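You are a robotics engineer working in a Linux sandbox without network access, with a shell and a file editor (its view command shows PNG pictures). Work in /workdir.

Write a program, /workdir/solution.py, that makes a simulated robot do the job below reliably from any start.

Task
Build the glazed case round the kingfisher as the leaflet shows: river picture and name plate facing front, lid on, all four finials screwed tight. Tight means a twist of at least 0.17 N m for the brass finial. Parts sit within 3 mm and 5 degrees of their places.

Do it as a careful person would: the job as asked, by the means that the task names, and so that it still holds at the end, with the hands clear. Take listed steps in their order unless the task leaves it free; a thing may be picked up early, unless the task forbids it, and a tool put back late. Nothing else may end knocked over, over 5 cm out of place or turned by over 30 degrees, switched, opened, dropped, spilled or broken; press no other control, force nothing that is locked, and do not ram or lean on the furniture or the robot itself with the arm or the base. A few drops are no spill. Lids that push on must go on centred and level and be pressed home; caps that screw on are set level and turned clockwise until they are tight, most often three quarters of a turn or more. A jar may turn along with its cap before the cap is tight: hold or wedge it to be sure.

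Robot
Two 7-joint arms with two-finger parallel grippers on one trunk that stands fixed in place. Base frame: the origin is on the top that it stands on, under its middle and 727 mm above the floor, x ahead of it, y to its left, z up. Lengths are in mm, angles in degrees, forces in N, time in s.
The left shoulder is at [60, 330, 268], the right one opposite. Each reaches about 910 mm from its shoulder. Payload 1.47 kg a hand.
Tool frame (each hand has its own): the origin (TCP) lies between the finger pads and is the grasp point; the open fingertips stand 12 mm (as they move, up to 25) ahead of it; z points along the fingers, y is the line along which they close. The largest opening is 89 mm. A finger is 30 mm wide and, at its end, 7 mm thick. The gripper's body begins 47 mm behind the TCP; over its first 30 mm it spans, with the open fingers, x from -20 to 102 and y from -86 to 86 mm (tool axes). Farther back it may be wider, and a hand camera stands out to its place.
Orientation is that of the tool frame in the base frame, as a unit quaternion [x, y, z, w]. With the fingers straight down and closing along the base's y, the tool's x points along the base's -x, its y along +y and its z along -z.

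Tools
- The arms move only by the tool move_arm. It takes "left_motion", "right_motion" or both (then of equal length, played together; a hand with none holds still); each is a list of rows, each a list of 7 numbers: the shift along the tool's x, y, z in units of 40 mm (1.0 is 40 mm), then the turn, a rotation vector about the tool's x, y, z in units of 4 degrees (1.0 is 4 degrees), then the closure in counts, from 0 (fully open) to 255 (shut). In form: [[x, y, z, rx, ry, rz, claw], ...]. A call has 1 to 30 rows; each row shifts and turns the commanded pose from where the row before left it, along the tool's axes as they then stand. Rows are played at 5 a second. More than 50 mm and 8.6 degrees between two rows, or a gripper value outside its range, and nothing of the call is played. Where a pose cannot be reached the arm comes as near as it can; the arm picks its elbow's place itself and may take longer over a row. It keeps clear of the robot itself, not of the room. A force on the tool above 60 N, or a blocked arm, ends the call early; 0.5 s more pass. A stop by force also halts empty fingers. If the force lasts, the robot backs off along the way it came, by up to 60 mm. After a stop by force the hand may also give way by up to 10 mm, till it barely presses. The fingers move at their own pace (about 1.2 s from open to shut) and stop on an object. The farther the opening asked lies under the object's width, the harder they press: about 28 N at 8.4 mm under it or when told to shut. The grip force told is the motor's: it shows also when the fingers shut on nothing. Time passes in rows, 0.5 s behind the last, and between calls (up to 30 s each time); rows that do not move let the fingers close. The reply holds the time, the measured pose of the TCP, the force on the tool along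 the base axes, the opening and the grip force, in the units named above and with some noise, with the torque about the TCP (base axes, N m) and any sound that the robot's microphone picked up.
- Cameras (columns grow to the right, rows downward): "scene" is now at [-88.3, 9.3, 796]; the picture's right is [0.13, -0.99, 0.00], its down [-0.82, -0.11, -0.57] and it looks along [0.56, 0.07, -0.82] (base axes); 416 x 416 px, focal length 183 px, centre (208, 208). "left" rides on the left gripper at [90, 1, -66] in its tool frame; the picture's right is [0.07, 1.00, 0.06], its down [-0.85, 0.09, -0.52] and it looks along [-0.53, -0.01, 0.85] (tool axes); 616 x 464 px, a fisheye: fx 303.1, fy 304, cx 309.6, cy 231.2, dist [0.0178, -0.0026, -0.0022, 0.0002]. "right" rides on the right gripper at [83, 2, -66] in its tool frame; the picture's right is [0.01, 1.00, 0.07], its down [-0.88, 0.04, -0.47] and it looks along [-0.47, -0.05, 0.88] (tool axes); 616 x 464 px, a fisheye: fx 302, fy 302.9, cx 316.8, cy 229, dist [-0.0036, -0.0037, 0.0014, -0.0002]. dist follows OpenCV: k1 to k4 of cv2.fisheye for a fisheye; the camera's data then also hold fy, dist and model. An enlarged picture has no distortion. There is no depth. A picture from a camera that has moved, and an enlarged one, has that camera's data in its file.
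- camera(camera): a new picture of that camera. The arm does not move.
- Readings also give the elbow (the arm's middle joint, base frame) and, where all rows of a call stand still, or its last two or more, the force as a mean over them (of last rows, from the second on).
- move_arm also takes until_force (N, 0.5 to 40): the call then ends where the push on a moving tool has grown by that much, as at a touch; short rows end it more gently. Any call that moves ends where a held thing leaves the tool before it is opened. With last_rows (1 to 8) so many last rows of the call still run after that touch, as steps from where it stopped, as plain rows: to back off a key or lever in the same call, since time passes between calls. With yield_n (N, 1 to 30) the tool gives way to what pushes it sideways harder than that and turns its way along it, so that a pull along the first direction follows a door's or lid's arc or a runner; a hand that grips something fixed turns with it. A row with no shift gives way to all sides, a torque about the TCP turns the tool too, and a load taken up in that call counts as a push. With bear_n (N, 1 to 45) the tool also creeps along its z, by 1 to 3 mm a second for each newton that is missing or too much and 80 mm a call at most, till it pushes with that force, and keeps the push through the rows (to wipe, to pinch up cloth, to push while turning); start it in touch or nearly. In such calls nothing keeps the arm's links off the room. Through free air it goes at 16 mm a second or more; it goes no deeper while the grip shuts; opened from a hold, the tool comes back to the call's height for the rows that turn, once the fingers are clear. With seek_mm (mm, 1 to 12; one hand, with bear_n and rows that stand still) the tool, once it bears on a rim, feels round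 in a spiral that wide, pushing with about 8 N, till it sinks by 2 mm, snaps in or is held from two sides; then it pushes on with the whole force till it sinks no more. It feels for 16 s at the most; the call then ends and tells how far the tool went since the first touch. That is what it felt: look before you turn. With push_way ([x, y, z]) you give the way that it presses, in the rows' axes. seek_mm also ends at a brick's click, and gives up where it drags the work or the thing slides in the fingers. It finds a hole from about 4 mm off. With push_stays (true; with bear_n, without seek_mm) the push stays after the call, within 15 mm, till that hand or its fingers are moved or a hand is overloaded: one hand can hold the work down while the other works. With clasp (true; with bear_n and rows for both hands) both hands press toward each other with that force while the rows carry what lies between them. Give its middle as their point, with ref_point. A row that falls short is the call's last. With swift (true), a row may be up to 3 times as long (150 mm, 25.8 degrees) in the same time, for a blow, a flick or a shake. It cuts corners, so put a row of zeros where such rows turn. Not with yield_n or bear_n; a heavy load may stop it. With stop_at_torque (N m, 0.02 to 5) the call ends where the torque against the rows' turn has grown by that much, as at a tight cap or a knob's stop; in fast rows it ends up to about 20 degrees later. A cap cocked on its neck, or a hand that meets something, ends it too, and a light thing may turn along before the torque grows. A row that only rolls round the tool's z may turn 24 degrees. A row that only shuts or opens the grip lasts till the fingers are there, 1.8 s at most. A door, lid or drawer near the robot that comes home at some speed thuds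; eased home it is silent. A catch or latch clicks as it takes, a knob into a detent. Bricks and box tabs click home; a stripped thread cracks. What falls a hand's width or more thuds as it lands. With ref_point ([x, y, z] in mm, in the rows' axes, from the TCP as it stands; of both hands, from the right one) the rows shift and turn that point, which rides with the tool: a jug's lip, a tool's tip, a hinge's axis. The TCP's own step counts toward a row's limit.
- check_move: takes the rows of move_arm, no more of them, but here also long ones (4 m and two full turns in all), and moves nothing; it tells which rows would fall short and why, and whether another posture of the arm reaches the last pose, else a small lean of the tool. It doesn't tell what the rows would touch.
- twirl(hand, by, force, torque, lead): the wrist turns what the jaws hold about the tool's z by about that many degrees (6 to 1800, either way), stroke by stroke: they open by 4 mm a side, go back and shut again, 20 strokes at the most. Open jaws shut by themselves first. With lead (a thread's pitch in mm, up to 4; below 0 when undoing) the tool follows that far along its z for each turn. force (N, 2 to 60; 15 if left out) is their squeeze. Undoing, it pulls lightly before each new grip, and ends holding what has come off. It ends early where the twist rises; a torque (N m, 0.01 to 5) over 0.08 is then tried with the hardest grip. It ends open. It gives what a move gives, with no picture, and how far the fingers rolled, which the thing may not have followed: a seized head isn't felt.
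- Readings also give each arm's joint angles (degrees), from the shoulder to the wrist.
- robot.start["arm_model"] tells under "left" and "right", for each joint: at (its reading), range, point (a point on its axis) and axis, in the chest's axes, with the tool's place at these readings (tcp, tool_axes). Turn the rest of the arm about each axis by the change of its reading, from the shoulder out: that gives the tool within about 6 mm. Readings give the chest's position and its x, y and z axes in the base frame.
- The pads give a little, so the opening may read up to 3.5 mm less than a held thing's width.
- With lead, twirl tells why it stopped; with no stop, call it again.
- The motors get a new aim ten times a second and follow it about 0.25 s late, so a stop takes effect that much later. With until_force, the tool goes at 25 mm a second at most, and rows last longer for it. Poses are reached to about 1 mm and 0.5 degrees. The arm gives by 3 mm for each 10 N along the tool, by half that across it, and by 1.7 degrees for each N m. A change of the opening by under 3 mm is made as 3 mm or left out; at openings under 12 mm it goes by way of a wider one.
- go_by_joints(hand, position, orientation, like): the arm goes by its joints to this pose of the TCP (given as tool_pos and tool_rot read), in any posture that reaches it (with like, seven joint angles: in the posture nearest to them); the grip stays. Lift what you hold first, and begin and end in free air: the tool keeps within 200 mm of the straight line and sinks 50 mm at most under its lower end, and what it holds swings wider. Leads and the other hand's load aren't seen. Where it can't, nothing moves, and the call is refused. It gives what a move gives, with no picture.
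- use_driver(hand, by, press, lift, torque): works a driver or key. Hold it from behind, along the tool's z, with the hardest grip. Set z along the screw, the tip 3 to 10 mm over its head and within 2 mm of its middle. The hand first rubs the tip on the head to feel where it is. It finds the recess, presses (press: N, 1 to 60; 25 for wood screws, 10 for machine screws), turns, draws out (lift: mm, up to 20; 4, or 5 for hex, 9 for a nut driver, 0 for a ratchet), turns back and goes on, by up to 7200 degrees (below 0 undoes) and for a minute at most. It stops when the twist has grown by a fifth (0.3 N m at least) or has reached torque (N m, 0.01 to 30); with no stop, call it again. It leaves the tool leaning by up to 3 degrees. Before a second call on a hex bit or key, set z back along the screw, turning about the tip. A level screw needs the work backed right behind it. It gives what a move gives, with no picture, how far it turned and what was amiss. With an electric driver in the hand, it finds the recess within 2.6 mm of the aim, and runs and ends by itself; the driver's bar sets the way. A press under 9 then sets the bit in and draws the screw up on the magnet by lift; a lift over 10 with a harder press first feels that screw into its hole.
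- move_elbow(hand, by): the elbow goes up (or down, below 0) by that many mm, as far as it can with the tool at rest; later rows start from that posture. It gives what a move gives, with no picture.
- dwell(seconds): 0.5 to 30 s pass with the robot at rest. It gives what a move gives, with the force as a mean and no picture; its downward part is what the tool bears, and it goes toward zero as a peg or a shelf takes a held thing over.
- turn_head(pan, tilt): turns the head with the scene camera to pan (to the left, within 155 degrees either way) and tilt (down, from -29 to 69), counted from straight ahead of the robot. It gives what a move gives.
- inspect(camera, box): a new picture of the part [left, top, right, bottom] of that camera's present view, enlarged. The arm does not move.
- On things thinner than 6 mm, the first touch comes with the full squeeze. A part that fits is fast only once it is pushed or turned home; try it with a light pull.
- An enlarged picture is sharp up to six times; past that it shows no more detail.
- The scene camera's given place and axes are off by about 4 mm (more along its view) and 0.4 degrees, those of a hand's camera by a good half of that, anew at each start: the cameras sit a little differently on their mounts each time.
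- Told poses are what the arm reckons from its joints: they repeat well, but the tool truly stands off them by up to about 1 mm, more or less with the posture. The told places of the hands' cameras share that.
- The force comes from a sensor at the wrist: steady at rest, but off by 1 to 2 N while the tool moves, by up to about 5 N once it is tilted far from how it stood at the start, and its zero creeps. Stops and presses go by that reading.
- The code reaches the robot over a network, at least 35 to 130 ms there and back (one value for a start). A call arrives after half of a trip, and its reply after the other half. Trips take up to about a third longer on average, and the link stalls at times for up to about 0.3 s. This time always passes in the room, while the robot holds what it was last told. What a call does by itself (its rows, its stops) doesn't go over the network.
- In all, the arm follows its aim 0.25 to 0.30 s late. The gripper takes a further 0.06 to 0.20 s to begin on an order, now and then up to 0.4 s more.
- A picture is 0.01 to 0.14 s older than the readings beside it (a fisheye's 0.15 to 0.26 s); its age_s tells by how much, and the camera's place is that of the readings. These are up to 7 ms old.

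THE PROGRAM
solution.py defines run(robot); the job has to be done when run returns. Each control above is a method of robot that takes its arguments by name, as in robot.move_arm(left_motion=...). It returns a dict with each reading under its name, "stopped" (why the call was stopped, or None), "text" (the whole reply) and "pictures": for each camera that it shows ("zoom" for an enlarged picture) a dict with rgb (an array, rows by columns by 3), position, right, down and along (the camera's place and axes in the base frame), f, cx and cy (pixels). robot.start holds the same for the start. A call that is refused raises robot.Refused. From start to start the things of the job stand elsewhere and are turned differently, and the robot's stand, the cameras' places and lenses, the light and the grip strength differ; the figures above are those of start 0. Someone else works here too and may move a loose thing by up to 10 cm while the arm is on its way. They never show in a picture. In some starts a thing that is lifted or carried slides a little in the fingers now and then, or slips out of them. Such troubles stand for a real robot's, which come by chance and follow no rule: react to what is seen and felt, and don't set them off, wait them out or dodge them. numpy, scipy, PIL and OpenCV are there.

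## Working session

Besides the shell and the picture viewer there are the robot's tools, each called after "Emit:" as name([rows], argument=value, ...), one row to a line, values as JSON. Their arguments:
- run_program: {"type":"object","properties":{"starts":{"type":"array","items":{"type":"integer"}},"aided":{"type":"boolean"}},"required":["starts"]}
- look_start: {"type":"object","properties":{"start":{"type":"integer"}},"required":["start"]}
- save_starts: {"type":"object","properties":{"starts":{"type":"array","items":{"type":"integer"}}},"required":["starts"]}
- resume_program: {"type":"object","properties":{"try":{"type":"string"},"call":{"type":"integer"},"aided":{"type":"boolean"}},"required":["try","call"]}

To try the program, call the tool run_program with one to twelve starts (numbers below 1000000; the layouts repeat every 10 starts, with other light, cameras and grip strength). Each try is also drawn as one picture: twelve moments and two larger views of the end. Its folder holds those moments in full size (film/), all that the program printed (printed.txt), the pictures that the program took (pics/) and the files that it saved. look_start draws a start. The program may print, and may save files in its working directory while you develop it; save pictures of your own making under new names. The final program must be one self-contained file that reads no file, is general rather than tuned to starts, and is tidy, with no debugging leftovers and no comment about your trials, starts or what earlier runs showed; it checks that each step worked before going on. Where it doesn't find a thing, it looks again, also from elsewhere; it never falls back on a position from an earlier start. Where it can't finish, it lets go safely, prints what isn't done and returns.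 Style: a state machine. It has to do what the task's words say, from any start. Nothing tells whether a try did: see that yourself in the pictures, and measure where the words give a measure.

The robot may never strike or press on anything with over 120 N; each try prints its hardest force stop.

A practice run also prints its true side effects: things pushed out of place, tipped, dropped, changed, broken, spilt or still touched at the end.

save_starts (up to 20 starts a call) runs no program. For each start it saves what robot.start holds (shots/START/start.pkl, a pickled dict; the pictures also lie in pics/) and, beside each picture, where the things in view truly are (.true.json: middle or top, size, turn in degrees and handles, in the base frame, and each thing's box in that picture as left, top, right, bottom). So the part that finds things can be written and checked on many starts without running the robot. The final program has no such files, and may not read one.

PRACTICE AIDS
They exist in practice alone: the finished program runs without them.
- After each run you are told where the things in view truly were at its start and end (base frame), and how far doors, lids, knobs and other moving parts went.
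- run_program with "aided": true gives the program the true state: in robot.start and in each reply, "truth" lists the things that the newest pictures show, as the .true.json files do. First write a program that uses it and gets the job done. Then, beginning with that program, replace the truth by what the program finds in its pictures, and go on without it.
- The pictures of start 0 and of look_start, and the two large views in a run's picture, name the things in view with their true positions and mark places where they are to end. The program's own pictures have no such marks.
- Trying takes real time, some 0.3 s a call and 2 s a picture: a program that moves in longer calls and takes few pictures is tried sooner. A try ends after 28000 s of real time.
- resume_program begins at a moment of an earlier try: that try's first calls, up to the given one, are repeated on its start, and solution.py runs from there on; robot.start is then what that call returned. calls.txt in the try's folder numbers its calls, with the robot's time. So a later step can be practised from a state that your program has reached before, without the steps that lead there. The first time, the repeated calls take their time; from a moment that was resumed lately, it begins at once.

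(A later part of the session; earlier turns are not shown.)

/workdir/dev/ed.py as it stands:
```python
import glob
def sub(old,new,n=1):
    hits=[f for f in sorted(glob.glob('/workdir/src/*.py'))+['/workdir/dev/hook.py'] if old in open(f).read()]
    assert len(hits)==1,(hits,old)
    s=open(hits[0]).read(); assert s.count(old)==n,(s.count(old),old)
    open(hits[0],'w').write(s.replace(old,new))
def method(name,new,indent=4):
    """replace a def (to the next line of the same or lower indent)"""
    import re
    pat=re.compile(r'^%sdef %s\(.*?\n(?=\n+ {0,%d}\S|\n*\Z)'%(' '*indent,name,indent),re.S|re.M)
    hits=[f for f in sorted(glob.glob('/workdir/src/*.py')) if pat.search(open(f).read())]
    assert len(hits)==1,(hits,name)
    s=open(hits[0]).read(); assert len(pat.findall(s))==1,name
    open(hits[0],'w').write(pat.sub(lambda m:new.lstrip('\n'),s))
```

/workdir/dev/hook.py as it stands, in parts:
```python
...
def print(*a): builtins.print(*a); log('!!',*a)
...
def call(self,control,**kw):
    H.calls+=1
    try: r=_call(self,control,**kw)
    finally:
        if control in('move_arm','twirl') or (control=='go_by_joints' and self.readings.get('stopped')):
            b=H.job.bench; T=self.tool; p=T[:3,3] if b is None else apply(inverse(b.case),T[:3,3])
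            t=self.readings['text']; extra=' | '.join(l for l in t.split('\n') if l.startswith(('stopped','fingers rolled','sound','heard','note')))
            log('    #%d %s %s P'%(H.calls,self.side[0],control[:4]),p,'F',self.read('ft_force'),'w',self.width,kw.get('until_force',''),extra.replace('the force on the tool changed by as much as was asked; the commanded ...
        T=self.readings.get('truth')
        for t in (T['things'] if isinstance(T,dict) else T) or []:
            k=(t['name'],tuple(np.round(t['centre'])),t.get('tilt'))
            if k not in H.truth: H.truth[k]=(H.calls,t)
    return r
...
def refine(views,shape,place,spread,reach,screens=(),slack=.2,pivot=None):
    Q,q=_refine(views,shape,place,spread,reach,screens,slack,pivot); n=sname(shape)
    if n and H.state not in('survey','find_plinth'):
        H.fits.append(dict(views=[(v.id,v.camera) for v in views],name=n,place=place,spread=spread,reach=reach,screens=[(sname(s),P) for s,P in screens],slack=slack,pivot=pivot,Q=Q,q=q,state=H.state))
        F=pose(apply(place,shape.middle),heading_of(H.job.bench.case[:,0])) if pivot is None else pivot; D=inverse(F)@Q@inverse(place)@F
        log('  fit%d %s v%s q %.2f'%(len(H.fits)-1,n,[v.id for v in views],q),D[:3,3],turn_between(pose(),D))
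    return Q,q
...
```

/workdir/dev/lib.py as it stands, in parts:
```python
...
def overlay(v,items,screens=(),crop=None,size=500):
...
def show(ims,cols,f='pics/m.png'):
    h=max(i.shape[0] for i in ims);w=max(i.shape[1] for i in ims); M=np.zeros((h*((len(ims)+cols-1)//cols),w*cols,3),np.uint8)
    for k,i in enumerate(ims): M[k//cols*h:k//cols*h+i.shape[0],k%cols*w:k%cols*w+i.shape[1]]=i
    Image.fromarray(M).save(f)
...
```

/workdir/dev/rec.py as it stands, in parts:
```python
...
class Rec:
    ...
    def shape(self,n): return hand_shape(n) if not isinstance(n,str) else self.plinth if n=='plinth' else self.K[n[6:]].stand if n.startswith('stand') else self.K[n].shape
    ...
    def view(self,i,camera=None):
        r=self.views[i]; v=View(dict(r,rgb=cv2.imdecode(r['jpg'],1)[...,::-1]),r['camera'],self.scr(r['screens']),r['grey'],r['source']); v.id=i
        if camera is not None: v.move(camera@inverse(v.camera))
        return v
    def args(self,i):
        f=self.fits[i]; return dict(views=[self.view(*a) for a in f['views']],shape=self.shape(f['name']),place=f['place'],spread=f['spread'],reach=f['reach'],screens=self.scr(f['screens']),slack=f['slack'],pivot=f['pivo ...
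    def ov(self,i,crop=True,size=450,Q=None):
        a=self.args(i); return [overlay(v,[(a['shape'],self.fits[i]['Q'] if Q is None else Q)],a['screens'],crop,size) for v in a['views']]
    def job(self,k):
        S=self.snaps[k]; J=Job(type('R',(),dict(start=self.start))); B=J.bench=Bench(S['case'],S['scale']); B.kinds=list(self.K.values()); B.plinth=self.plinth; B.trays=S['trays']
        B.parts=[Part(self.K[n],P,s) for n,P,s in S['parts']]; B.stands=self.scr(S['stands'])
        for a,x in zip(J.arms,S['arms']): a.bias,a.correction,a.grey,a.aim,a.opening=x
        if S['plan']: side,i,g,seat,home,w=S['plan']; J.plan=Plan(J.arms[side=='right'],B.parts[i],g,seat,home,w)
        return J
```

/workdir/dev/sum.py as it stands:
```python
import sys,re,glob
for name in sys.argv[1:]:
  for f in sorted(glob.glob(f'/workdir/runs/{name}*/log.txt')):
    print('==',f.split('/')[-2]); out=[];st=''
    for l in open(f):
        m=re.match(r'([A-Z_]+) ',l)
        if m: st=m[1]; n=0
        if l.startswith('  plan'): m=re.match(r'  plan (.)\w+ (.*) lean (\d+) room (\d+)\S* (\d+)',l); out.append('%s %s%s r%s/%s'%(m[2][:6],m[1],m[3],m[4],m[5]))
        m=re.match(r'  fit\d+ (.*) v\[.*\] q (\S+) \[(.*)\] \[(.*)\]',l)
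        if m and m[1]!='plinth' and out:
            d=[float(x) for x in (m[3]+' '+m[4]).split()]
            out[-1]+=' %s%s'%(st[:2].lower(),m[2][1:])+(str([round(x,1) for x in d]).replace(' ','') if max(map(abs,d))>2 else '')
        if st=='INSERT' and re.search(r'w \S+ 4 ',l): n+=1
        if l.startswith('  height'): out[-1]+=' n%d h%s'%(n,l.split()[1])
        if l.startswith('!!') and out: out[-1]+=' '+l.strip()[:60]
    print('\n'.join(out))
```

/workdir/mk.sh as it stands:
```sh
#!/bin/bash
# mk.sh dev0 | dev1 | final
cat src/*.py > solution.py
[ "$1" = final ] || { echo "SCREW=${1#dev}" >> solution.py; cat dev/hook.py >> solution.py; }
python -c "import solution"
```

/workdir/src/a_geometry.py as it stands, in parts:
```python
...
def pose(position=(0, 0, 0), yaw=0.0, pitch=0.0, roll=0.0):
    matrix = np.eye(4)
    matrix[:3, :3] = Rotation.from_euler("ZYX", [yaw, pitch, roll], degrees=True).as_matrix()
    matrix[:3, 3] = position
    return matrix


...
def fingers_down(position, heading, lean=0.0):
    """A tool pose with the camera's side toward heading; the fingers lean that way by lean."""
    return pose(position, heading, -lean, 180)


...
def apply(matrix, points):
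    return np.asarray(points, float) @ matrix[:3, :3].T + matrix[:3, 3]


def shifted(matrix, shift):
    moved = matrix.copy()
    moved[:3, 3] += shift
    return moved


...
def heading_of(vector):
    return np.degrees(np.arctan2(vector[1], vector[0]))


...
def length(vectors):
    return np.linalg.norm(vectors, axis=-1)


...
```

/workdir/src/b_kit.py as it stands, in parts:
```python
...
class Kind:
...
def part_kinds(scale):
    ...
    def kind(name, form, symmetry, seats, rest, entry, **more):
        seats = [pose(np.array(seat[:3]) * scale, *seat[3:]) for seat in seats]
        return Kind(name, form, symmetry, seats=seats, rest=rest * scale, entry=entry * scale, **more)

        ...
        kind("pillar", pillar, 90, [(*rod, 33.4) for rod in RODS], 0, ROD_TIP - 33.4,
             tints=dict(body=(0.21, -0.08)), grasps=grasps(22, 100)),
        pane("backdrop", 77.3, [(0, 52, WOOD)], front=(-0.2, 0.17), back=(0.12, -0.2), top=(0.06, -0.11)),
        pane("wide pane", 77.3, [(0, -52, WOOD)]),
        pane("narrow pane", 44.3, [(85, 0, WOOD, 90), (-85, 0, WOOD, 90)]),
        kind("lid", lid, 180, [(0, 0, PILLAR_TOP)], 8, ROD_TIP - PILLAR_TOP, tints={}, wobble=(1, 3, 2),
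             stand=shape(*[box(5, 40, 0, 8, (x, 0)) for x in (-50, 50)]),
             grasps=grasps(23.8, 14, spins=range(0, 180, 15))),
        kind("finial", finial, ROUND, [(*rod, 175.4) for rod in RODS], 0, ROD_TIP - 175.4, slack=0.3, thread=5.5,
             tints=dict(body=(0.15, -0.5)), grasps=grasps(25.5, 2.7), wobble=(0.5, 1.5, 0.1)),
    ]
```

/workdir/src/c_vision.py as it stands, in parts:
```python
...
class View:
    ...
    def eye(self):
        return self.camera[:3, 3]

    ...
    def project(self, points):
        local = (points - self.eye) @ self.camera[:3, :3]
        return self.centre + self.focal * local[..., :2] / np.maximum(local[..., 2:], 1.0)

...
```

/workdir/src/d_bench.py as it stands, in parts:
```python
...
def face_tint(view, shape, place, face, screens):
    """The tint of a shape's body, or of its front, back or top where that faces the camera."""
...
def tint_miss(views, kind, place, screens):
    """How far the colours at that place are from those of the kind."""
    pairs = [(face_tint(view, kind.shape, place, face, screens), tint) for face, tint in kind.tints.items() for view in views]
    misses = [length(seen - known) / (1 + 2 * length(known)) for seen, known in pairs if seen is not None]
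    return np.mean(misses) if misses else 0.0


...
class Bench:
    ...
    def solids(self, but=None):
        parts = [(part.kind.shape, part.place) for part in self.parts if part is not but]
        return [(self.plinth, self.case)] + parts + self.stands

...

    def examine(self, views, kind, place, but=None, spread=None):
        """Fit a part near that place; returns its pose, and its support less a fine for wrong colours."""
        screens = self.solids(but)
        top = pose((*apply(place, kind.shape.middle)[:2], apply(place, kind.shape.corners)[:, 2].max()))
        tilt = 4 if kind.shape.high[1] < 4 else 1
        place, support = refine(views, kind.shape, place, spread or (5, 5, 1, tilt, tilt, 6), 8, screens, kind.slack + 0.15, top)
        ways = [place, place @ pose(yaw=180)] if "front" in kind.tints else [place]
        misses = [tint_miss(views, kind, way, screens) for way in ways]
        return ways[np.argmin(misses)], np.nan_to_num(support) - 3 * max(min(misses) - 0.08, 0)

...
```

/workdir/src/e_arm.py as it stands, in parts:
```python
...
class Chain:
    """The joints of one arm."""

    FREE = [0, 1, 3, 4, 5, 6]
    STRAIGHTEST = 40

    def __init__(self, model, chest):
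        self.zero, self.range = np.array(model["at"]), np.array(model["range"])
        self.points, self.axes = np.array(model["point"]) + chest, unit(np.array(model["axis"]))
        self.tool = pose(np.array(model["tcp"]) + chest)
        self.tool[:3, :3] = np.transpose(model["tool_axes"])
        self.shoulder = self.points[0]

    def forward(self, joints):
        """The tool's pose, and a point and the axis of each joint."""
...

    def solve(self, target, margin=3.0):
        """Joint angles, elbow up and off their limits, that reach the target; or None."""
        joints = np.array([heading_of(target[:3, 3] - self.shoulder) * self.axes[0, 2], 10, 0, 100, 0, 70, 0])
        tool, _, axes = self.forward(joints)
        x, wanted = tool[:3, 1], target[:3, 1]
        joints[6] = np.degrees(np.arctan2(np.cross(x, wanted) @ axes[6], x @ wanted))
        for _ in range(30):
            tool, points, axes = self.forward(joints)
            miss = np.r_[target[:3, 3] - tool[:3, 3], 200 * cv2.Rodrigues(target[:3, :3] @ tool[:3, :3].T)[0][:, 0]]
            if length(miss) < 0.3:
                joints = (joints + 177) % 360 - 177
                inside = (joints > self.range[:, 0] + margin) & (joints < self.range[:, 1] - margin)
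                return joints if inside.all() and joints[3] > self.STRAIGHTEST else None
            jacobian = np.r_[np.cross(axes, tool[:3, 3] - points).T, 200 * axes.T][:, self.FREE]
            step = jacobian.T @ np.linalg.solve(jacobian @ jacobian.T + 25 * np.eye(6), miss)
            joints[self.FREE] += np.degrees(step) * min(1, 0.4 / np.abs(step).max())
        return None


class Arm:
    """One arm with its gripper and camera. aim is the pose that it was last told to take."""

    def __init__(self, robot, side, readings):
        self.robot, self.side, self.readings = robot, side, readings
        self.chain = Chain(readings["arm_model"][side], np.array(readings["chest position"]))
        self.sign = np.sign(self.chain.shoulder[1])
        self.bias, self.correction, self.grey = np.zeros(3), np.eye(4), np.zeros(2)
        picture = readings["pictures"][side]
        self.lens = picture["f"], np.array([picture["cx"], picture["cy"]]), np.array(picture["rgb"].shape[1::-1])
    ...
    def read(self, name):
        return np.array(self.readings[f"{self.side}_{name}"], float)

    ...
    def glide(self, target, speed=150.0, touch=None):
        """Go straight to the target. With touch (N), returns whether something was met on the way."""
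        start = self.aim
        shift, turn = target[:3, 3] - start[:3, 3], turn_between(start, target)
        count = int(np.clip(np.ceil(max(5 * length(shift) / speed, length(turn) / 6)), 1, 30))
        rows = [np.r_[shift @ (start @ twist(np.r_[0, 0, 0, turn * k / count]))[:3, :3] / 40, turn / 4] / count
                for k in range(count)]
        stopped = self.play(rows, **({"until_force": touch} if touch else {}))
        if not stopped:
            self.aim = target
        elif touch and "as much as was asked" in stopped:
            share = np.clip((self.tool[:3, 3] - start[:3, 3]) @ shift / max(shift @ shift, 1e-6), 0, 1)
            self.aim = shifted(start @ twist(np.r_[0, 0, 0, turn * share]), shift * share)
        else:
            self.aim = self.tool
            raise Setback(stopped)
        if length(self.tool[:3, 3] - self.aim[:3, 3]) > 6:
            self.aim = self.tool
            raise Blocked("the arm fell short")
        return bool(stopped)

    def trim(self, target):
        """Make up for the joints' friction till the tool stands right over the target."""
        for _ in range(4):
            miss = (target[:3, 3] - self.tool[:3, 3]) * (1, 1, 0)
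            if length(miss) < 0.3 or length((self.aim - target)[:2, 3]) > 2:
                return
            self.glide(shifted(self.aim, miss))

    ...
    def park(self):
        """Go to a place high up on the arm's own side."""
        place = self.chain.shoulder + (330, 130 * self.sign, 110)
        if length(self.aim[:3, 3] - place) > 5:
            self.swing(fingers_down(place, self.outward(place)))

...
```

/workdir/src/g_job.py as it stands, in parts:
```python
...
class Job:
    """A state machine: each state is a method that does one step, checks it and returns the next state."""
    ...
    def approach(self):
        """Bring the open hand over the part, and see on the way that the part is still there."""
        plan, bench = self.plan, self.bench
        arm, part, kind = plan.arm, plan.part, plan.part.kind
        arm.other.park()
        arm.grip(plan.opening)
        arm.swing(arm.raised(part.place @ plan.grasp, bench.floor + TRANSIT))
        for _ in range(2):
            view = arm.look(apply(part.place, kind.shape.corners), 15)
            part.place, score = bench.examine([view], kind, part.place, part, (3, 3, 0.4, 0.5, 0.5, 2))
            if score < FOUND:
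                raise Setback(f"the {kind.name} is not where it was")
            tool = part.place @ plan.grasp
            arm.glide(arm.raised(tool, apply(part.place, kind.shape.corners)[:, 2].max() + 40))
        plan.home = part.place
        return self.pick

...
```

```bash
cd /workdir && cat > dev/t.py <<'E'
exec(open('dev/ed.py').read())
sub('''    FREE = [0, 1, 3, 4, 5, 6]
    STRAIGHTEST = 40
''','''    STRAIGHTEST = 40    # of the elbow
    INWARD = 10         # the left shoulder would brush the leaflet beside it if it turned farther out
''')
method('solve','''
    def solve(self, target, margin=3.0):
        """Joint angles, elbow up and off their limits, that reach the target; or None."""
        joints = np.array([heading_of(target[:3, 3] - self.shoulder) * self.axes[0, 2], 10, 0, 100, 0, 70, 0])
        tool, _, axes = self.forward(joints)
        x, wanted = tool[:3, 1], target[:3, 1]
        joints[6] = np.degrees(np.arctan2(np.cross(x, wanted) @ axes[6], x @ wanted))
        joints = self.converge(joints, target, fixed=2)
        if joints is not None and self.shoulder[1] > 0 and joints[0] < self.INWARD:
            joints[[0, 2]] = self.INWARD, (joints[0] - self.INWARD) * self.twin
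            joints = self.converge(joints, target, fixed=0)
        if joints is None or joints[3] < self.STRAIGHTEST:
            return None
        return joints if ((joints > self.range[:, 0] + margin) & (joints < self.range[:, 1] - margin)).all() else None

    def converge(self, joints, target, fixed):
        """Move all joints but one till the tool is at the target."""
        free = np.arange(7) != fixed
        for _ in range(30):
            tool, points, axes = self.forward(joints)
            miss = np.r_[target[:3, 3] - tool[:3, 3], 200 * cv2.Rodrigues(target[:3, :3] @ tool[:3, :3].T)[0][:, 0]]
            if length(miss) < 0.3:
                return (joints + 177) % 360 - 177
            jacobian = np.r_[np.cross(axes, tool[:3, 3] - points).T, 200 * axes.T][:, free]
            step = jacobian.T @ np.linalg.solve(jacobian @ jacobian.T + 25 * np.eye(6), miss)
            joints[free] += np.degrees(step) * min(1, 0.4 / np.abs(step).max())
        return None
''')
sub(" * self.twin\n","\n"); sub("(joints[0] - self.INWARD)\n","joints[0] - self.INWARD\n")
sub('''        place = self.chain.shoulder + (330, 130 * self.sign, 110)
''','''        place = self.chain.shoulder + (330, 110 * self.sign, 110)
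''')
sub('''        if length(self.tool[:3, 3] - self.aim[:3, 3]) > 6:
''','''        if length(self.tool[:3, 3] - self.aim[:3, 3]) > 5 + length(self.read("ft_force")):
''')
sub('''            if length(miss) < 0.3 or length((self.aim - target)[:2, 3]) > 2:
                return
            self.glide(shifted(self.aim, miss))''','''            if length(miss) < 0.45 or length((self.aim - target)[:2, 3]) > 2:
                return
            self.glide(shifted(self.aim, 0.6 * miss))''')
sub('thread=5.5','thread=6.1')
sub('''    def examine(self, views, kind, place, but=None, spread=None):''','''    def examine(self, views, kind, place, but=None, doubt=1.0):''')
sub('''        top = pose((*apply(place, kind.shape.middle)[:2], apply(place, kind.shape.corners)[:, 2].max()))
        tilt = 4 if kind.shape.high[1] < 4 else 1
        place, support = refine(views, kind.shape, place, spread or (5, 5, 1, tilt, tilt, 6), 8, screens, kind.slack + 0.15, top)
''','''        top = (*apply(place, kind.shape.middle)[:2], apply(place, kind.shape.corners)[:, 2].max())
        spread = 5, 5, *(doubt * np.array([1, 5 if kind.shape.high[1] < 4 else 1, 1, 6]))
        place, support = refine(views, kind.shape, place, spread, 8, screens, kind.slack + 0.15,
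                                pose(top, heading_of(place[:, 0])))
''')
sub("part, (3, 3, 0.4, 0.5, 0.5, 2))","part, 0.4)")
sub("('stopped','fingers rolled','sound','heard','note')","('stopped','fingers rolled','sound','heard','note','twirl')")
E
python dev/t.py; cat > dev/t2.py <<'E'
exec(open('dev/rec.py').read())
R=Rec('018_start42'); J=Job(type('R',(),dict(start=R.start))); a=J.arms[0]
for p in((390,440,378),(671,426,290),(473,398,40),(300,500,350),(650,520,330)):
    print(p,a.chain.solve(fingers_down(p,10,12)))
E
python dev/t2.py; ./mk.sh dev1
```

```text
(390, 440, 378) [ 10.   -37.54 -19.96 126.27 -12.86  77.61   4.12]
(671, 426, 290) [ 10.    19.57 -23.03  86.66   8.67  63.38  -4.13]
(473, 398, 40) [ 10.     7.76 -17.59 149.9    9.39  10.84  -6.24]
(300, 500, 350) [ 10.   -55.63 -28.73 135.91 -23.55  83.6    0.37]
(650, 520, 330) [ 10.    22.38 -37.21  78.99  17.03  71.56 -17.54]
```

Emit:
run_program(starts=[43,45,46,52], aided=true)

```text
start 43: the program ran to its end; ended at 490 s after 374 calls; force stops 0; side effects: none; picture: runs/019_start43/film.png
truly, at the start (base frame, mm): case plinth middle [456.0, 20.0, 88.0], turned 39.0 degrees; grooved pillar middle [342.0, -144.0, 64.0], turned -153.0 degrees; grooved pillar middle [287.0, -189.0, 64.0], turned -102.0 degrees; grooved pillar middle [322.0, -98.0, 64.0], turned -154.0 degrees; grooved pillar middle [275.0, -111.0, 64.0], turned 77.0 degrees; painted backdrop middle [239.0, -33.0, 66.0], turned 39.0 degrees; narrow pane middle [124.0, -126.0, 66.0], turned 39.0 degrees; narrow pane middle [173.0, -186.0, 66.0], turned 39.0 degrees; wide pane middle [164.0, -1.0, 66.0], turned 39.0 degrees; kingfisher middle [630.0, 87.0, 63.0], turned 39.0 degrees; reed tuft middle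 [701.0, 144.0, 52.0], turned -152.0 degrees; river pebble middle [752.0, 187.0, 18.0], turned 150.0 degrees; kingfisher name plate middle [230.0, -248.0, 18.0], turned -141.0 degrees; case lid middle [572.0, 286.0, 22.0], turned 39.0 degrees; brass finial middle [553.0, 151.0, 12.0], turned 114.0 degrees; brass finial middle [630.0, 176.0, 12.0], turned -147.0 degrees
truly, at the end (base frame, mm): case plinth middle [456.0, 20.0, 88.0], turned 39.0 degrees; grooved pillar middle [340.0, -143.0, 64.0], turned -153.0 degrees; grooved pillar middle [287.0, -189.0, 64.0], turned -102.0 degrees; grooved pillar middle [322.0, -98.0, 64.0], turned -154.0 degrees; grooved pillar middle [275.0, -111.0, 64.0], turned 77.0 degrees; painted backdrop middle [239.0, -32.0, 65.0], turned 39.0 degrees; narrow pane middle [123.0, -126.0, 65.0], turned 39.0 degrees; narrow pane middle [172.0, -185.0, 65.0], turned 39.0 degrees; wide pane middle [163.0, 0.0, 65.0], turned 39.0 degrees; kingfisher middle [449.0, 24.0, 82.0], turned 38.0 degrees; reed tuft middle [478.0, 75.0, 75.0], turned -16.0 degrees; river pebble middle [427.0, -8.0, 41.0], turned -6.0 degrees; kingfisher name plate middle [498.0, -30.0, 41.0], turned 39.0 degrees; case lid middle [572.0, 286.0, 22.0], turned 39.0 degrees; brass finial middle [553.0, 151.0, 12.0], turned 114.0 degrees; brass finial middle [630.0, 176.0, 12.0], turned -147.0 degrees
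insert: the pillar sticks 19 mm over its seat
insert: the pillar sticks 16 mm over its seat
insert: the pillar sticks 16 mm over its seat
insert: the pillar sticks 14 mm over its seat
insert: the pillar sticks 14 mm over its seat
insert: the pillar sticks 9 mm over its seat
Not done: pillar x 4, backdrop x 1, wide pane x 1, narrow pane x 2, lid x 1, finial x 4
sim 490 real 780

start 45: the program ran to its end; ended at 1898 s after 877 calls; force stops 0; side effects: none; picture: runs/019_start45/film.png
truly, at the start (base frame, mm): case plinth middle [436.0, 48.0, 91.0], turned 46.0 degrees; grooved pillar middle [362.0, -121.0, 67.0], turned -127.0 degrees; grooved pillar middle [306.0, -137.0, 67.0], turned -112.0 degrees; grooved pillar middle [316.0, -80.0, 67.0], turned 62.0 degrees; grooved pillar middle [266.0, -110.0, 67.0], turned -71.0 degrees; painted backdrop middle [233.0, -27.0, 69.0], turned 46.0 degrees; narrow pane middle [132.0, -130.0, 69.0], turned 46.0 degrees; narrow pane middle [186.0, -182.0, 69.0], turned 46.0 degrees; wide pane middle [157.0, -5.0, 69.0], turned 46.0 degrees; kingfisher middle [597.0, 131.0, 66.0], turned 46.0 degrees; reed tuft middle [658.0, 195.0, 56.0], turned -90.0 degrees; river pebble middle [704.0, 242.0, 23.0], turned 55.0 degrees; kingfisher name plate middle [248.0, -235.0, 23.0], turned -134.0 degrees; case lid middle [519.0, 318.0, 27.0], turned 46.0 degrees; brass finial middle [544.0, 177.0, 17.0], turned -32.0 degrees; brass finial middle [563.0, 209.0, 17.0], turned 5.0 degrees
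truly, at the end (base frame, mm): case plinth middle [429.0, 50.0, 91.0], turned 45.0 degrees; grooved pillar middle [446.0, 145.0, 98.0], turned -136.0 degrees; grooved pillar middle [402.0, -34.0, 98.0], turned -47.0 degrees; grooved pillar middle [514.0, 76.0, 98.0], turned 46.0 degrees; grooved pillar middle [334.0, 34.0, 98.0], turned -46.0 degrees; painted backdrop middle [390.0, 90.0, 100.0], turned 45.0 degrees; narrow pane middle [367.0, 0.0, 100.0], turned 135.0 degrees; narrow pane middle [479.0, 111.0, 100.0], turned -46.0 degrees; wide pane middle [457.0, 21.0, 100.0], turned 45.0 degrees; kingfisher middle [422.0, 54.0, 85.0], turned 42.0 degrees; reed tuft middle [445.0, 105.0, 78.0], turned 89.0 degrees; river pebble middle [404.0, 20.0, 46.0], turned 14.0 degrees; kingfisher name plate middle [475.0, 5.0, 45.0], turned 44.0 degrees; case lid middle [424.0, 55.0, 175.0], turned 45.0 degrees; brass finial middle [334.0, 34.0, 181.0], turned -111.0 degrees; brass finial middle [402.0, -35.0, 181.0], turned -72.0 degrees
approach: the arm fell short
approach: the name plate is not where it was
approach: the finial is not where it was
insert: the finial sticks 8 mm over its seat
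The case is built and all four finials are tight.
sim 1898 real 3588

start 46: the program ran to its end; ended at 409 s after 259 calls; force stops 0; side effects: none; picture: runs/019_start46/film.png
truly, at the start (base frame, mm): case plinth middle [442.0, -10.0, 89.0], turned 39.0 degrees; grooved pillar middle [346.0, -169.0, 65.0], turned -145.0 degrees; grooved pillar middle [285.0, -215.0, 65.0], turned 55.0 degrees; grooved pillar middle [300.0, -129.0, 65.0], turned -116.0 degrees; grooved pillar middle [255.0, -148.0, 65.0], turned -37.0 degrees; painted backdrop middle [232.0, -61.0, 67.0], turned 39.0 degrees; narrow pane middle [120.0, -152.0, 67.0], turned 39.0 degrees; narrow pane middle [167.0, -210.0, 67.0], turned 39.0 degrees; wide pane middle [159.0, -30.0, 67.0], turned 39.0 degrees; kingfisher middle [612.0, 55.0, 64.0], turned 39.0 degrees; reed tuft middle [680.0, 111.0, 54.0], turned 41.0 degrees; river pebble middle [731.0, 152.0, 21.0], turned 66.0 degrees; kingfisher name plate middle [223.0, -270.0, 20.0], turned -141.0 degrees; case lid middle [555.0, 249.0, 25.0], turned 39.0 degrees; brass finial middle [564.0, 86.0, 15.0], turned 76.0 degrees; brass finial middle [612.0, 120.0, 15.0], turned -55.0 degrees
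truly, at the end (base frame, mm): case plinth middle [442.0, -11.0, 89.0], turned 39.0 degrees; grooved pillar middle [346.0, -169.0, 65.0], turned -145.0 degrees; grooved pillar middle [285.0, -215.0, 65.0], turned 55.0 degrees; grooved pillar middle [300.0, -129.0, 65.0], turned -116.0 degrees; grooved pillar middle [255.0, -148.0, 65.0], turned -37.0 degrees; painted backdrop middle [232.0, -61.0, 67.0], turned 39.0 degrees; narrow pane middle [120.0, -152.0, 67.0], turned 39.0 degrees; narrow pane middle [167.0, -210.0, 67.0], turned 39.0 degrees; wide pane middle [158.0, -30.0, 67.0], turned 39.0 degrees; kingfisher middle [612.0, 55.0, 64.0], turned 39.0 degrees; reed tuft middle [680.0, 111.0, 54.0], turned 41.0 degrees; river pebble middle [731.0, 152.0, 21.0], turned 66.0 degrees; kingfisher name plate middle [482.0, -61.0, 43.0], turned 39.0 degrees; case lid middle [555.0, 249.0, 25.0], turned 39.0 degrees; brass finial middle [564.0, 86.0, 15.0], turned 76.0 degrees; brass finial middle [612.0, 120.0, 15.0], turned -55.0 degrees
choose: no pebble is to be seen
choose: no pebble is to be seen
choose: no pebble is to be seen
choose: no pebble is to be seen
choose: no pebble is to be seen
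choose: no pebble is to be seen
Not done: pebble x 1, reed tuft x 1, kingfisher x 1, pillar x 4, backdrop x 1, wide pane x 1, narrow pane x 2, lid x 1, finial x 4
sim 408 real 505

start 52: the program ran to its end; ended at 684 s after 436 calls; force stops 0; side effects: none; picture: runs/019_start52/film.png
truly, at the start (base frame, mm): case plinth middle [535.0, -4.0, 88.0], turned 54.0 degrees; grooved pillar middle [451.0, -179.0, 64.0], turned -118.0 degrees; grooved pillar middle [418.0, -217.0, 64.0], turned 58.0 degrees; grooved pillar middle [422.0, -136.0, 64.0], turned 148.0 degrees; grooved pillar middle [386.0, -184.0, 64.0], turned 119.0 degrees; painted backdrop middle [343.0, -106.0, 66.0], turned 54.0 degrees; narrow pane middle [257.0, -222.0, 66.0], turned 54.0 degrees; narrow pane middle [317.0, -266.0, 66.0], turned 54.0 degrees; wide pane middle [264.0, -94.0, 66.0], turned 54.0 degrees; kingfisher middle [684.0, 100.0, 63.0], turned 54.0 degrees; reed tuft middle [736.0, 171.0, 53.0], turned 17.0 degrees; river pebble middle [775.0, 224.0, 20.0], turned 2.0 degrees; kingfisher name plate middle [385.0, -311.0, 19.0], turned -126.0 degrees; case lid middle [581.0, 275.0, 24.0], turned 54.0 degrees; brass finial middle [628.0, 126.0, 14.0], turned -109.0 degrees; brass finial middle [659.0, 172.0, 14.0], turned -97.0 degrees
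truly, at the end (base frame, mm): case plinth middle [535.0, -4.0, 88.0], turned 54.0 degrees; grooved pillar middle [451.0, -179.0, 64.0], turned -118.0 degrees; grooved pillar middle [418.0, -217.0, 64.0], turned 58.0 degrees; grooved pillar middle [422.0, -136.0, 64.0], turned 148.0 degrees; grooved pillar middle [386.0, -184.0, 64.0], turned 119.0 degrees; painted backdrop middle [343.0, -106.0, 66.0], turned 54.0 degrees; narrow pane middle [256.0, -222.0, 66.0], turned 54.0 degrees; narrow pane middle [322.0, -270.0, 66.0], turned 54.0 degrees; wide pane middle [264.0, -94.0, 66.0], turned 54.0 degrees; kingfisher middle [528.0, -2.0, 82.0], turned 56.0 degrees; reed tuft middle [542.0, 53.0, 75.0], turned 58.0 degrees; river pebble middle [515.0, -38.0, 42.0], turned -144.0 degrees; kingfisher name plate middle [587.0, -42.0, 42.0], turned 53.0 degrees; case lid middle [581.0, 275.0, 24.0], turned 54.0 degrees; brass finial middle [628.0, 126.0, 14.0], turned -109.0 degrees; brass finial middle [659.0, 172.0, 14.0], turned -97.0 degrees
choose: no name plate is to be seen
choose: no pebble is to be seen
verify: the kingfisher does not sit in its place
choose: no kingfisher is to be seen
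choose: no kingfisher is to be seen
choose: no kingfisher is to be seen
choose: no kingfisher is to be seen
choose: no kingfisher is to be seen
Not done: kingfisher x 1, pillar x 4, backdrop x 1, wide pane x 1, narrow pane x 2, lid x 1, finial x 4
sim 684 real 877
```

```bash
cd /workdir && grep -h "scale" runs/01[89]*/log.txt; python dev/sum.py 019_start52 019_start43 | cut -c1-330; cat > dev/t.py <<'E'
exec(open('dev/rec.py').read())
ims=[]
for n in('019_start46','019_start52'):
    R=Rec(n); J=R.job(0); B=J.bench; V=[R.view(i) for i,v in enumerate(R.views) if v['state']=='survey'][:8]
    for name,k,vs in(('river pebble','pebble',V[:4]),('kingfisher name plate','name plate',V[4:])):
        t=[t for c,t in R.truth if t['name']==name][0]; k=R.K[k]; P=pose((*t['centre'][:2],B.floor+k.rest),t['yaw'])
        B.parts=[p for p in B.parts if p.kind is not k]
        Q,s=B.examine(vs,k,P); print(n,name,'score %.2f miss %.2f'%(s,tint_miss(vs,k,Q,B.solids())),(Q-P)[:3,3],[face_tint(v,k.shape,Q,list(k.tints)[0],B.solids()) for v in vs])
        ims+=[overlay(v,[(k.shape,Q)],B.solids(),j,300) for j,v in enumerate(vs[:2])]
show(ims,4)
E
python dev/t.py
```

```text
  scale 0.9310 [518.2  35.7   2. ] [array([0.9, 0.2, 0.5]), array([-0.9, -0.2, -0.5])] [[0.01, -0.09], [0.03, -0.12]]
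  scale 0.9568 [446.5   1.3   3.1] [array([0.3, 0.3, 0.3]), array([-0.3, -0.3, -0.3])] [[0.06, -0.1], [0.03, -0.09]]
  scale 0.9314 [528.9   1.    1.7] [array([-0.2, -0.7, -0.6]), array([0.2, 0.7, 0.6])] [[0.1, -0.05], [0.02, -0.0]]
  scale 0.9293 [530.7 125.2   0.5] [array([-0.1, -0.5,  0.2]), array([ 0.1,  0.5, -0.2])] [[0.09, -0.07], [0.09, -0.07]]
  scale 0.9570 [451.1  26.1  -0.4] [array([-0.3,  0.1, -0.5]), array([ 0.3, -0.1,  0.5])] [[0.05, -0.13], [0.02, -0.1]]
  scale 0.9270 [430.7  53.7   4.8] [array([-0.2, -0. , -0.2]), array([0.2, 0. , 0.2])] [[0.1, -0.1], [0.07, -0.09]]
  scale 0.9280 [437.5  -3.4   2.4] [array([-0.3, -0.4, -0. ]), array([0.3, 0.4, 0. ])] [[0.04, -0.13], [0.05, -0.13]]
  scale 0.9314 [529.5   0.9   2.1] [array([-0.6,  0.1, -0.4]), array([ 0.6, -0.1,  0.4])] [[0.09, -0.04], [0.09, -0.04]]
== 019_start52
name p r12 r14/18 ap.47[2.8,-3.8,-0.0,-0.5,-0.0,-0.0] ap.92[6.9,4.2,-0.3,0.9,0.0,-0.2] al.80[-1.7,-0.9,1.5,-0.1,-3.8,-0.4] al.75 n1 h0.6 ve.90 !! choose: no pebble is to be seen
pebble l12 r12/17 ap.92 ap.87 al.78 al.84 n1 h-0.4 ve.80
reed t l12 r20/8 ap.94 ap.93 al.67 al.74 n1 h-0.2 ve.80
kingfi l0 r20/19 ap.81 ap.78 al.67 al.66[0.0,0.5,0.4,-0.8,-0.3,-2.6] n5 h-0.9 ve.71[1.1,0.7,-1.9,0.9,-0.9,2.1] !! verify: the kingfisher does not sit in its place !! choose: no kingfisher is to be seen !! choose: no kingfisher is to be seen !! choose: no kingfisher is to be seen !! choose: no kingfisher is to be seen !! choose: 
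== 019_start43
name p r36 r15/6 ap.99 ap.00 al.86[0.9,-0.3,-0.6,-0.1,-3.2,-0.2] al.85 n1 h-0.3 ve.94
pebble l12 r12/17 ap.90 ap.88 al.83 al.93 n1 h0.3 ve.90
reed t l24 r20/12 ap.91 ap.92 al.75 al.82 n1 h0.0 ve.83
kingfi l0 r20/20 ap.80 ap.75 al.63 al.69 n2 h-0.4 ve.70
pillar l0 r19/13 ap.89 ap.86 al.74[0.6,-0.4,3.4,-0.2,-0.3,-0.2] al.74 !! insert: the pillar sticks 19 mm over its seat al.80 al.82 !! insert: the pillar sticks 16 mm over its seat al.80 al.81 !! insert: the pillar sticks 16 mm over its seat al.80 al.83 !! insert: the pillar sticks 14 mm over its seat al.81 al.82 !! insert: the p
019_start46 river pebble score 0.28 miss 0.04 [-2.26 -1.96  0.46] [array([ 0.01, -0.01]), array([ 0., -0.]), array([-0.  ,  0.01]), array([ 0., -0.])]
019_start46 kingfisher name plate score 0.42 miss 0.17 [-0.03 -0.18 -1.56] [None, None, array([ 0.23, -0.77]), array([ 0.22, -0.8 ])]
019_start52 river pebble score 0.51 miss 0.07 [ 1.62  0.26 -0.22] [array([ 0.01, -0.05]), array([ 0.  , -0.03]), array([-0.01, -0.02]), array([ 0.  , -0.04])]
019_start52 kingfisher name plate score 0.28 miss 0.22 [ 0.55  1.22 -1.47] [array([ 0.18, -0.8 ]), None, array([ 0.19, -0.83]), array([ 0.2 , -1.03])]
```

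View /workdir/pics/m.png

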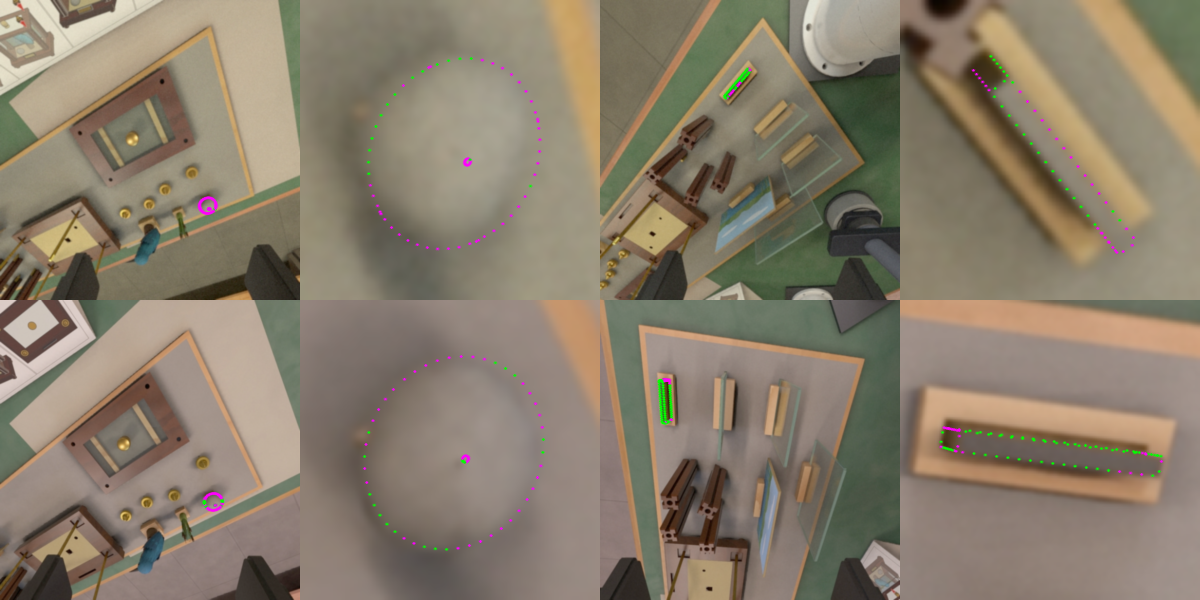

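```bash
cd /workdir && cat >> dev/rec.py <<'E'
NAMES={'kingfisher name plate':'name plate','river pebble':'pebble','reed tuft':'reed tuft','kingfisher':'kingfisher','grooved pillar':'pillar','painted backdrop':'backdrop','wide pane':'wide pane','narrow pane':'narrow pane','case lid':'lid','brass finial':'finial'}
def runs(*pats): return [os.path.basename(os.path.dirname(f)) for p in pats for f in sorted(glob.glob(f'runs/{p}*/rec.pkl'))]
E
cat > dev/t.py <<'E'
exec(open('dev/rec.py').read())
ims=[]
for n in runs('018','019'):
    R=Rec(n); J=R.job(0); B=J.bench; V=[R.view(i) for i,v in enumerate(R.views) if v['state']=='survey'][:4]
    t=[t for c,t in R.truth if t['name']=='river pebble'][0]; k=R.K['pebble']; P=pose((*t['centre'][:2],B.floor+k.rest),t['yaw'])
    B.parts=[p for p in B.parts if p.kind is not k]
    Z=[R.view(f['views'][0][0]) for f in R.fits if f['name']=='pebble'][:1]
    o=[]
    for v in V+Z:
        Q,q=refine([v],k.shape,P,(3,3,.3,.1,.1,.1),5,B.solids(),.85); px=v.project(apply(Q,[(0,0,8)]))[0].astype(int); z=v.focal/length(v.eye-Q[:3,3]); r=int(8*z)
        noise=np.median(length(v.slopes[0][px[1]-r:px[1]+r,px[0]-r:px[0]+r]-cv2.blur(v.slopes[0],(9,9))[px[1]-r:px[1]+r,px[0]-r:px[0]+r]))
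        o.append('z%.1f g%.1f n%.1f q%.2f'%(z,v.grain*1e3,noise*1e3,q))
    print(n,' | '.join(o))
    if n[-2:] in('52','43','45'): ims+=[overlay(v,[(k.shape,P@pose((0,0,0)))],[],True,300) for v in (V[0],Z[0])]
show(ims,6)
E
python dev/t.py
```

```text
018_start40 z1.0 g10.4 n3.3 q0.53 | z1.1 g10.8 n3.9 q0.47 | z1.1 g10.6 n3.4 q0.51 | z0.9 g11.0 n3.3 q0.63 | z4.8 g7.3 n2.0 q0.85
018_start41 z1.0 g10.7 n3.0 q0.58 | z1.1 g11.1 n3.7 q0.54 | z1.1 g11.4 n4.2 q0.55 | z0.9 g11.9 n3.8 q0.57 | z4.5 g8.0 n2.2 q0.86
018_start42 z0.9 g7.4 n3.3 q0.51 | z1.0 g7.6 n3.0 q0.56 | z1.0 g8.3 n3.2 q0.64 | z0.9 g8.3 n4.0 q0.46 | z4.3 g5.3 n1.2 q0.88
018_start49 z1.0 g10.2 n3.3 q0.45 | z1.1 g10.8 n3.5 q0.62 | z1.0 g10.9 n4.4 q0.52 | z0.9 g10.9 n3.5 q0.46 | z4.6 g7.6 n1.9 q0.89
019_start43 z1.1 g8.2 n3.2 q0.65 | z1.3 g9.7 n3.5 q0.53 | z1.3 g9.3 n4.2 q0.60 | z1.1 g9.3 n3.3 q0.61 | z4.8 g6.5 n1.6 q0.94
019_start45 z1.0 g11.5 n3.5 q0.40 | z1.1 g12.0 n5.4 q0.55 | z1.2 g12.3 n3.7 q0.54 | z1.0 g12.2 n4.6 q0.38 | z4.6 g9.2 n2.6 q0.89
019_start46 z0.9 g14.7 n4.0 q0.25 | z1.0 g15.1 n4.1 q0.32 | z1.0 g15.2 n4.9 q0.40 | z0.9 g15.6 n3.7 q0.27
019_start52 z1.0 g8.2 n3.1 q0.53 | z1.1 g8.7 n3.3 q0.51 | z1.1 g9.0 n3.1 q0.58 | z0.9 g9.0 n4.0 q0.51 | z4.7 g6.0 n1.6 q0.90
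```

```bash
cd /workdir && cat > dev/t.py <<'E'
exec(open('dev/rec.py').read())
T=collections.defaultdict(list)
for n in runs('012_start32','018','019'):
    R=Rec(n); V=[R.view(i) for i,v in enumerate(R.views) if v['state']=='survey'][:8]
    last=None
    for i,f in enumerate(R.fits):
        if f['state']=='approach' and f['q']>.72:
            a=R.args(i); k=R.K[f['name']]; first=last!=i-1; last=i
            for face in k.tints or ['body']:
                for tag,vs in(('zoom',a['views']),('wide',V if first else [])):
                    t=[face_tint(v,k.shape,f['Q'],face,a['screens']) for v in vs]
                    T[k.name,face,tag]+=[x for x in t if x is not None]
for k,t in sorted(T.items()):
    if t: print(*k,len(t),*np.percentile(t,[3,50,97],axis=0).T)
E
python dev/t.py
```

```text
backdrop front wide 10 [-0.21 -0.18 -0.15] [0.11 0.13 0.18]
backdrop top wide 16 [0.02 0.08 0.18] [-0.28 -0.13 -0.1 ]
backdrop top zoom 8 [0.09 0.1  0.12] [-0.16 -0.15 -0.12]
finial body wide 73 [0.01 0.18 0.23] [-0.65 -0.51 -0.01]
finial body zoom 33 [0.14 0.2  0.23] [-0.65 -0.5  -0.45]
kingfisher body wide 25 [-0.67 -0.52 -0.23] [0.03 0.16 0.22]
kingfisher body zoom 12 [-0.69 -0.59 -0.51] [0.13 0.17 0.21]
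lid body wide 19 [-0.01  0.02  0.07] [-0.09 -0.05 -0.03]
lid body zoom 8 [-0.02  0.    0.02] [-0.05 -0.05 -0.04]
name plate back zoom 10 [-0.04  0.13  0.16] [-0.25 -0.2  -0.12]
name plate front wide 23 [0.16 0.2  0.26] [-0.89 -0.47 -0.29]
name plate front zoom 3 [0.11 0.24 0.29] [-0.97 -0.65 -0.49]
narrow pane top wide 32 [-0.23 -0.11  0.01] [-0.12 -0.08 -0.02]
narrow pane top zoom 16 [-0.2  -0.19 -0.16] [-0.09 -0.07 -0.04]
pebble body wide 36 [-0.    0.01  0.02] [-0.04 -0.    0.01]
pebble body zoom 17 [-0.01 -0.    0.01] [-0.03  0.    0.03]
pillar body wide 73 [0.13 0.25 0.46] [-0.17 -0.08 -0.01]
pillar body zoom 34 [0.14 0.22 0.37] [-0.14 -0.08 -0.  ]
reed tuft body wide 28 [-0.15 -0.13 -0.06] [-0.72 -0.52 -0.35]
reed tuft body zoom 14 [-0.19 -0.16 -0.11] [-0.81 -0.54 -0.43]
wide pane top wide 16 [-0.24 -0.07  0.01] [-0.14 -0.05  0.01]
wide pane top zoom 8 [-0.19 -0.18 -0.15] [-0.09 -0.07 -0.04]
```

```bash
cd /workdir && awk '/CHOOSE/{p=1} /CARRY/{exit} p' runs/019_start45/log.txt | grep -v '^   \[' | cut -c1-150; cat > dev/t.py <<'E'
exec(open('dev/rec.py').read())
ims=[]
for n in runs('018_start41','018_start49','019_start45','019_start52'):
    R=Rec(n); I=[i for i,f in enumerate(R.fits) if f['name']=='name plate']
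    for i in I[:2]: ims+=R.ov(i,True,260)
    i=[i for i in I if R.fits[i]['state']=='align'][0]; o=R.ov(i,True,260); ims+=[o[0],o[2]]; o=R.ov(I[-1],True,260); ims+=[o[0],o[2]]
show(ims,6)
E
python dev/t.py
```

```text
CHOOSE  #75 t 109 real 129
  plan right name plate lean 36 room 20.0 5.7 [ -0.  -71.5  27.1]
APPROACH name plate #75 t 109 real 130
    #76 r move P [-382.8 -314.5  373.3] F [0.4 0.1 0.4] w 63.9  
  fit0 name plate v[22] q 1.00 [-0.2 -0.2 -0. ] [-0.4  0.   0.5]
    #80 r move P [-334.7  -78.    71.3] F [0.5 0.1 0.8] w 63.9  
  fit1 name plate v[23] q 0.97 [-0.2  0.1 -0.1] [-0.8  0.1  0.9]
    #83 r move P [-333.9  -73.5   72. ] F [ 0.5 -0.3  0.3] w 63.9  
!! approach: the arm fell short
RECOVER name plate #83 t 131 real 149
    #84 r move P [-334.   -72.8   92.4] F [0.1 0.2 0.1] w 63.9  
WAKE  #84 t 132 real 150
    #85 r move P [-333.1  -73.   315.1] F [0.2 0.4 0.5] w 63.9  
SURVEY  #86 t 138 real 155
CHOOSE  #112 t 178 real 204
  plan left name plate lean 0 room 20.0 7.5 [ -0.  -71.5  27.1]
APPROACH name plate #112 t 178 real 204
    #113 l move P [249.1 297.5 373.3] F [-0.5 -0.2  0.1] w 63.9  
  fit2 name plate v[32] q 0.94 [ 0.2 -0.   0. ] [-0.1 -0.   0.1]
    #117 l move P [-334.3  -70.3   71. ] F [ 0.  -0.4  0.5] w 63.9  
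  fit3 name plate v[33] q 0.97 [-0.   0.4 -0.1] [ 0.3  0.  -0.2]
!! approach: the name plate is not where it was
RECOVER name plate #119 t 199 real 222
    #120 l move P [-334.3  -70.3   90.7] F [-0.3 -0.1  0.1] w 63.9  
WAKE  #120 t 200 real 223
    #121 l move P [-334.4  -70.   314.5] F [-0.5 -0.3  0.1] w 63.9  
SURVEY  #122 t 206 real 229
CHOOSE  #148 t 242 real 278
  plan right name plate lean 0 room 19.4 6.5 [ -0.  -71.5  27.1]
APPROACH name plate #148 t 242 real 279
    #149 r move P [-382.7 -314.5  373.6] F [0.1 0.4 0.3] w 15.9  
  fit4 name plate v[42] q 0.97 [-0.5  0.3  0. ] [1.1 0.  0.2]
    #153 r move P [-323.   -70.2   71.1] F [ 0.1 -0.1  0.2] w 15.9  
  fit5 name plate v[43] q 0.99 [0.1 0.3 0. ] [ 0.3  0.  -0. ]
    #156 r move P [-322.7  -70.3   71. ] F [0.2 0.1 0.4] w 15.9  
PICK name plate #156 t 265 real 298
    #157 r move P [-323.1  -70.2   42.1] F [0.2 0.5 0.4] w 15.9 6 
    #158 r move P [-323.2  -70.1   42. ] F [0.3 0.4 0.4] w 4.8  
    #159 r move P [-322.9  -70.6   67.2] F [-0.2  0.1  0.2] w 4.8  
```

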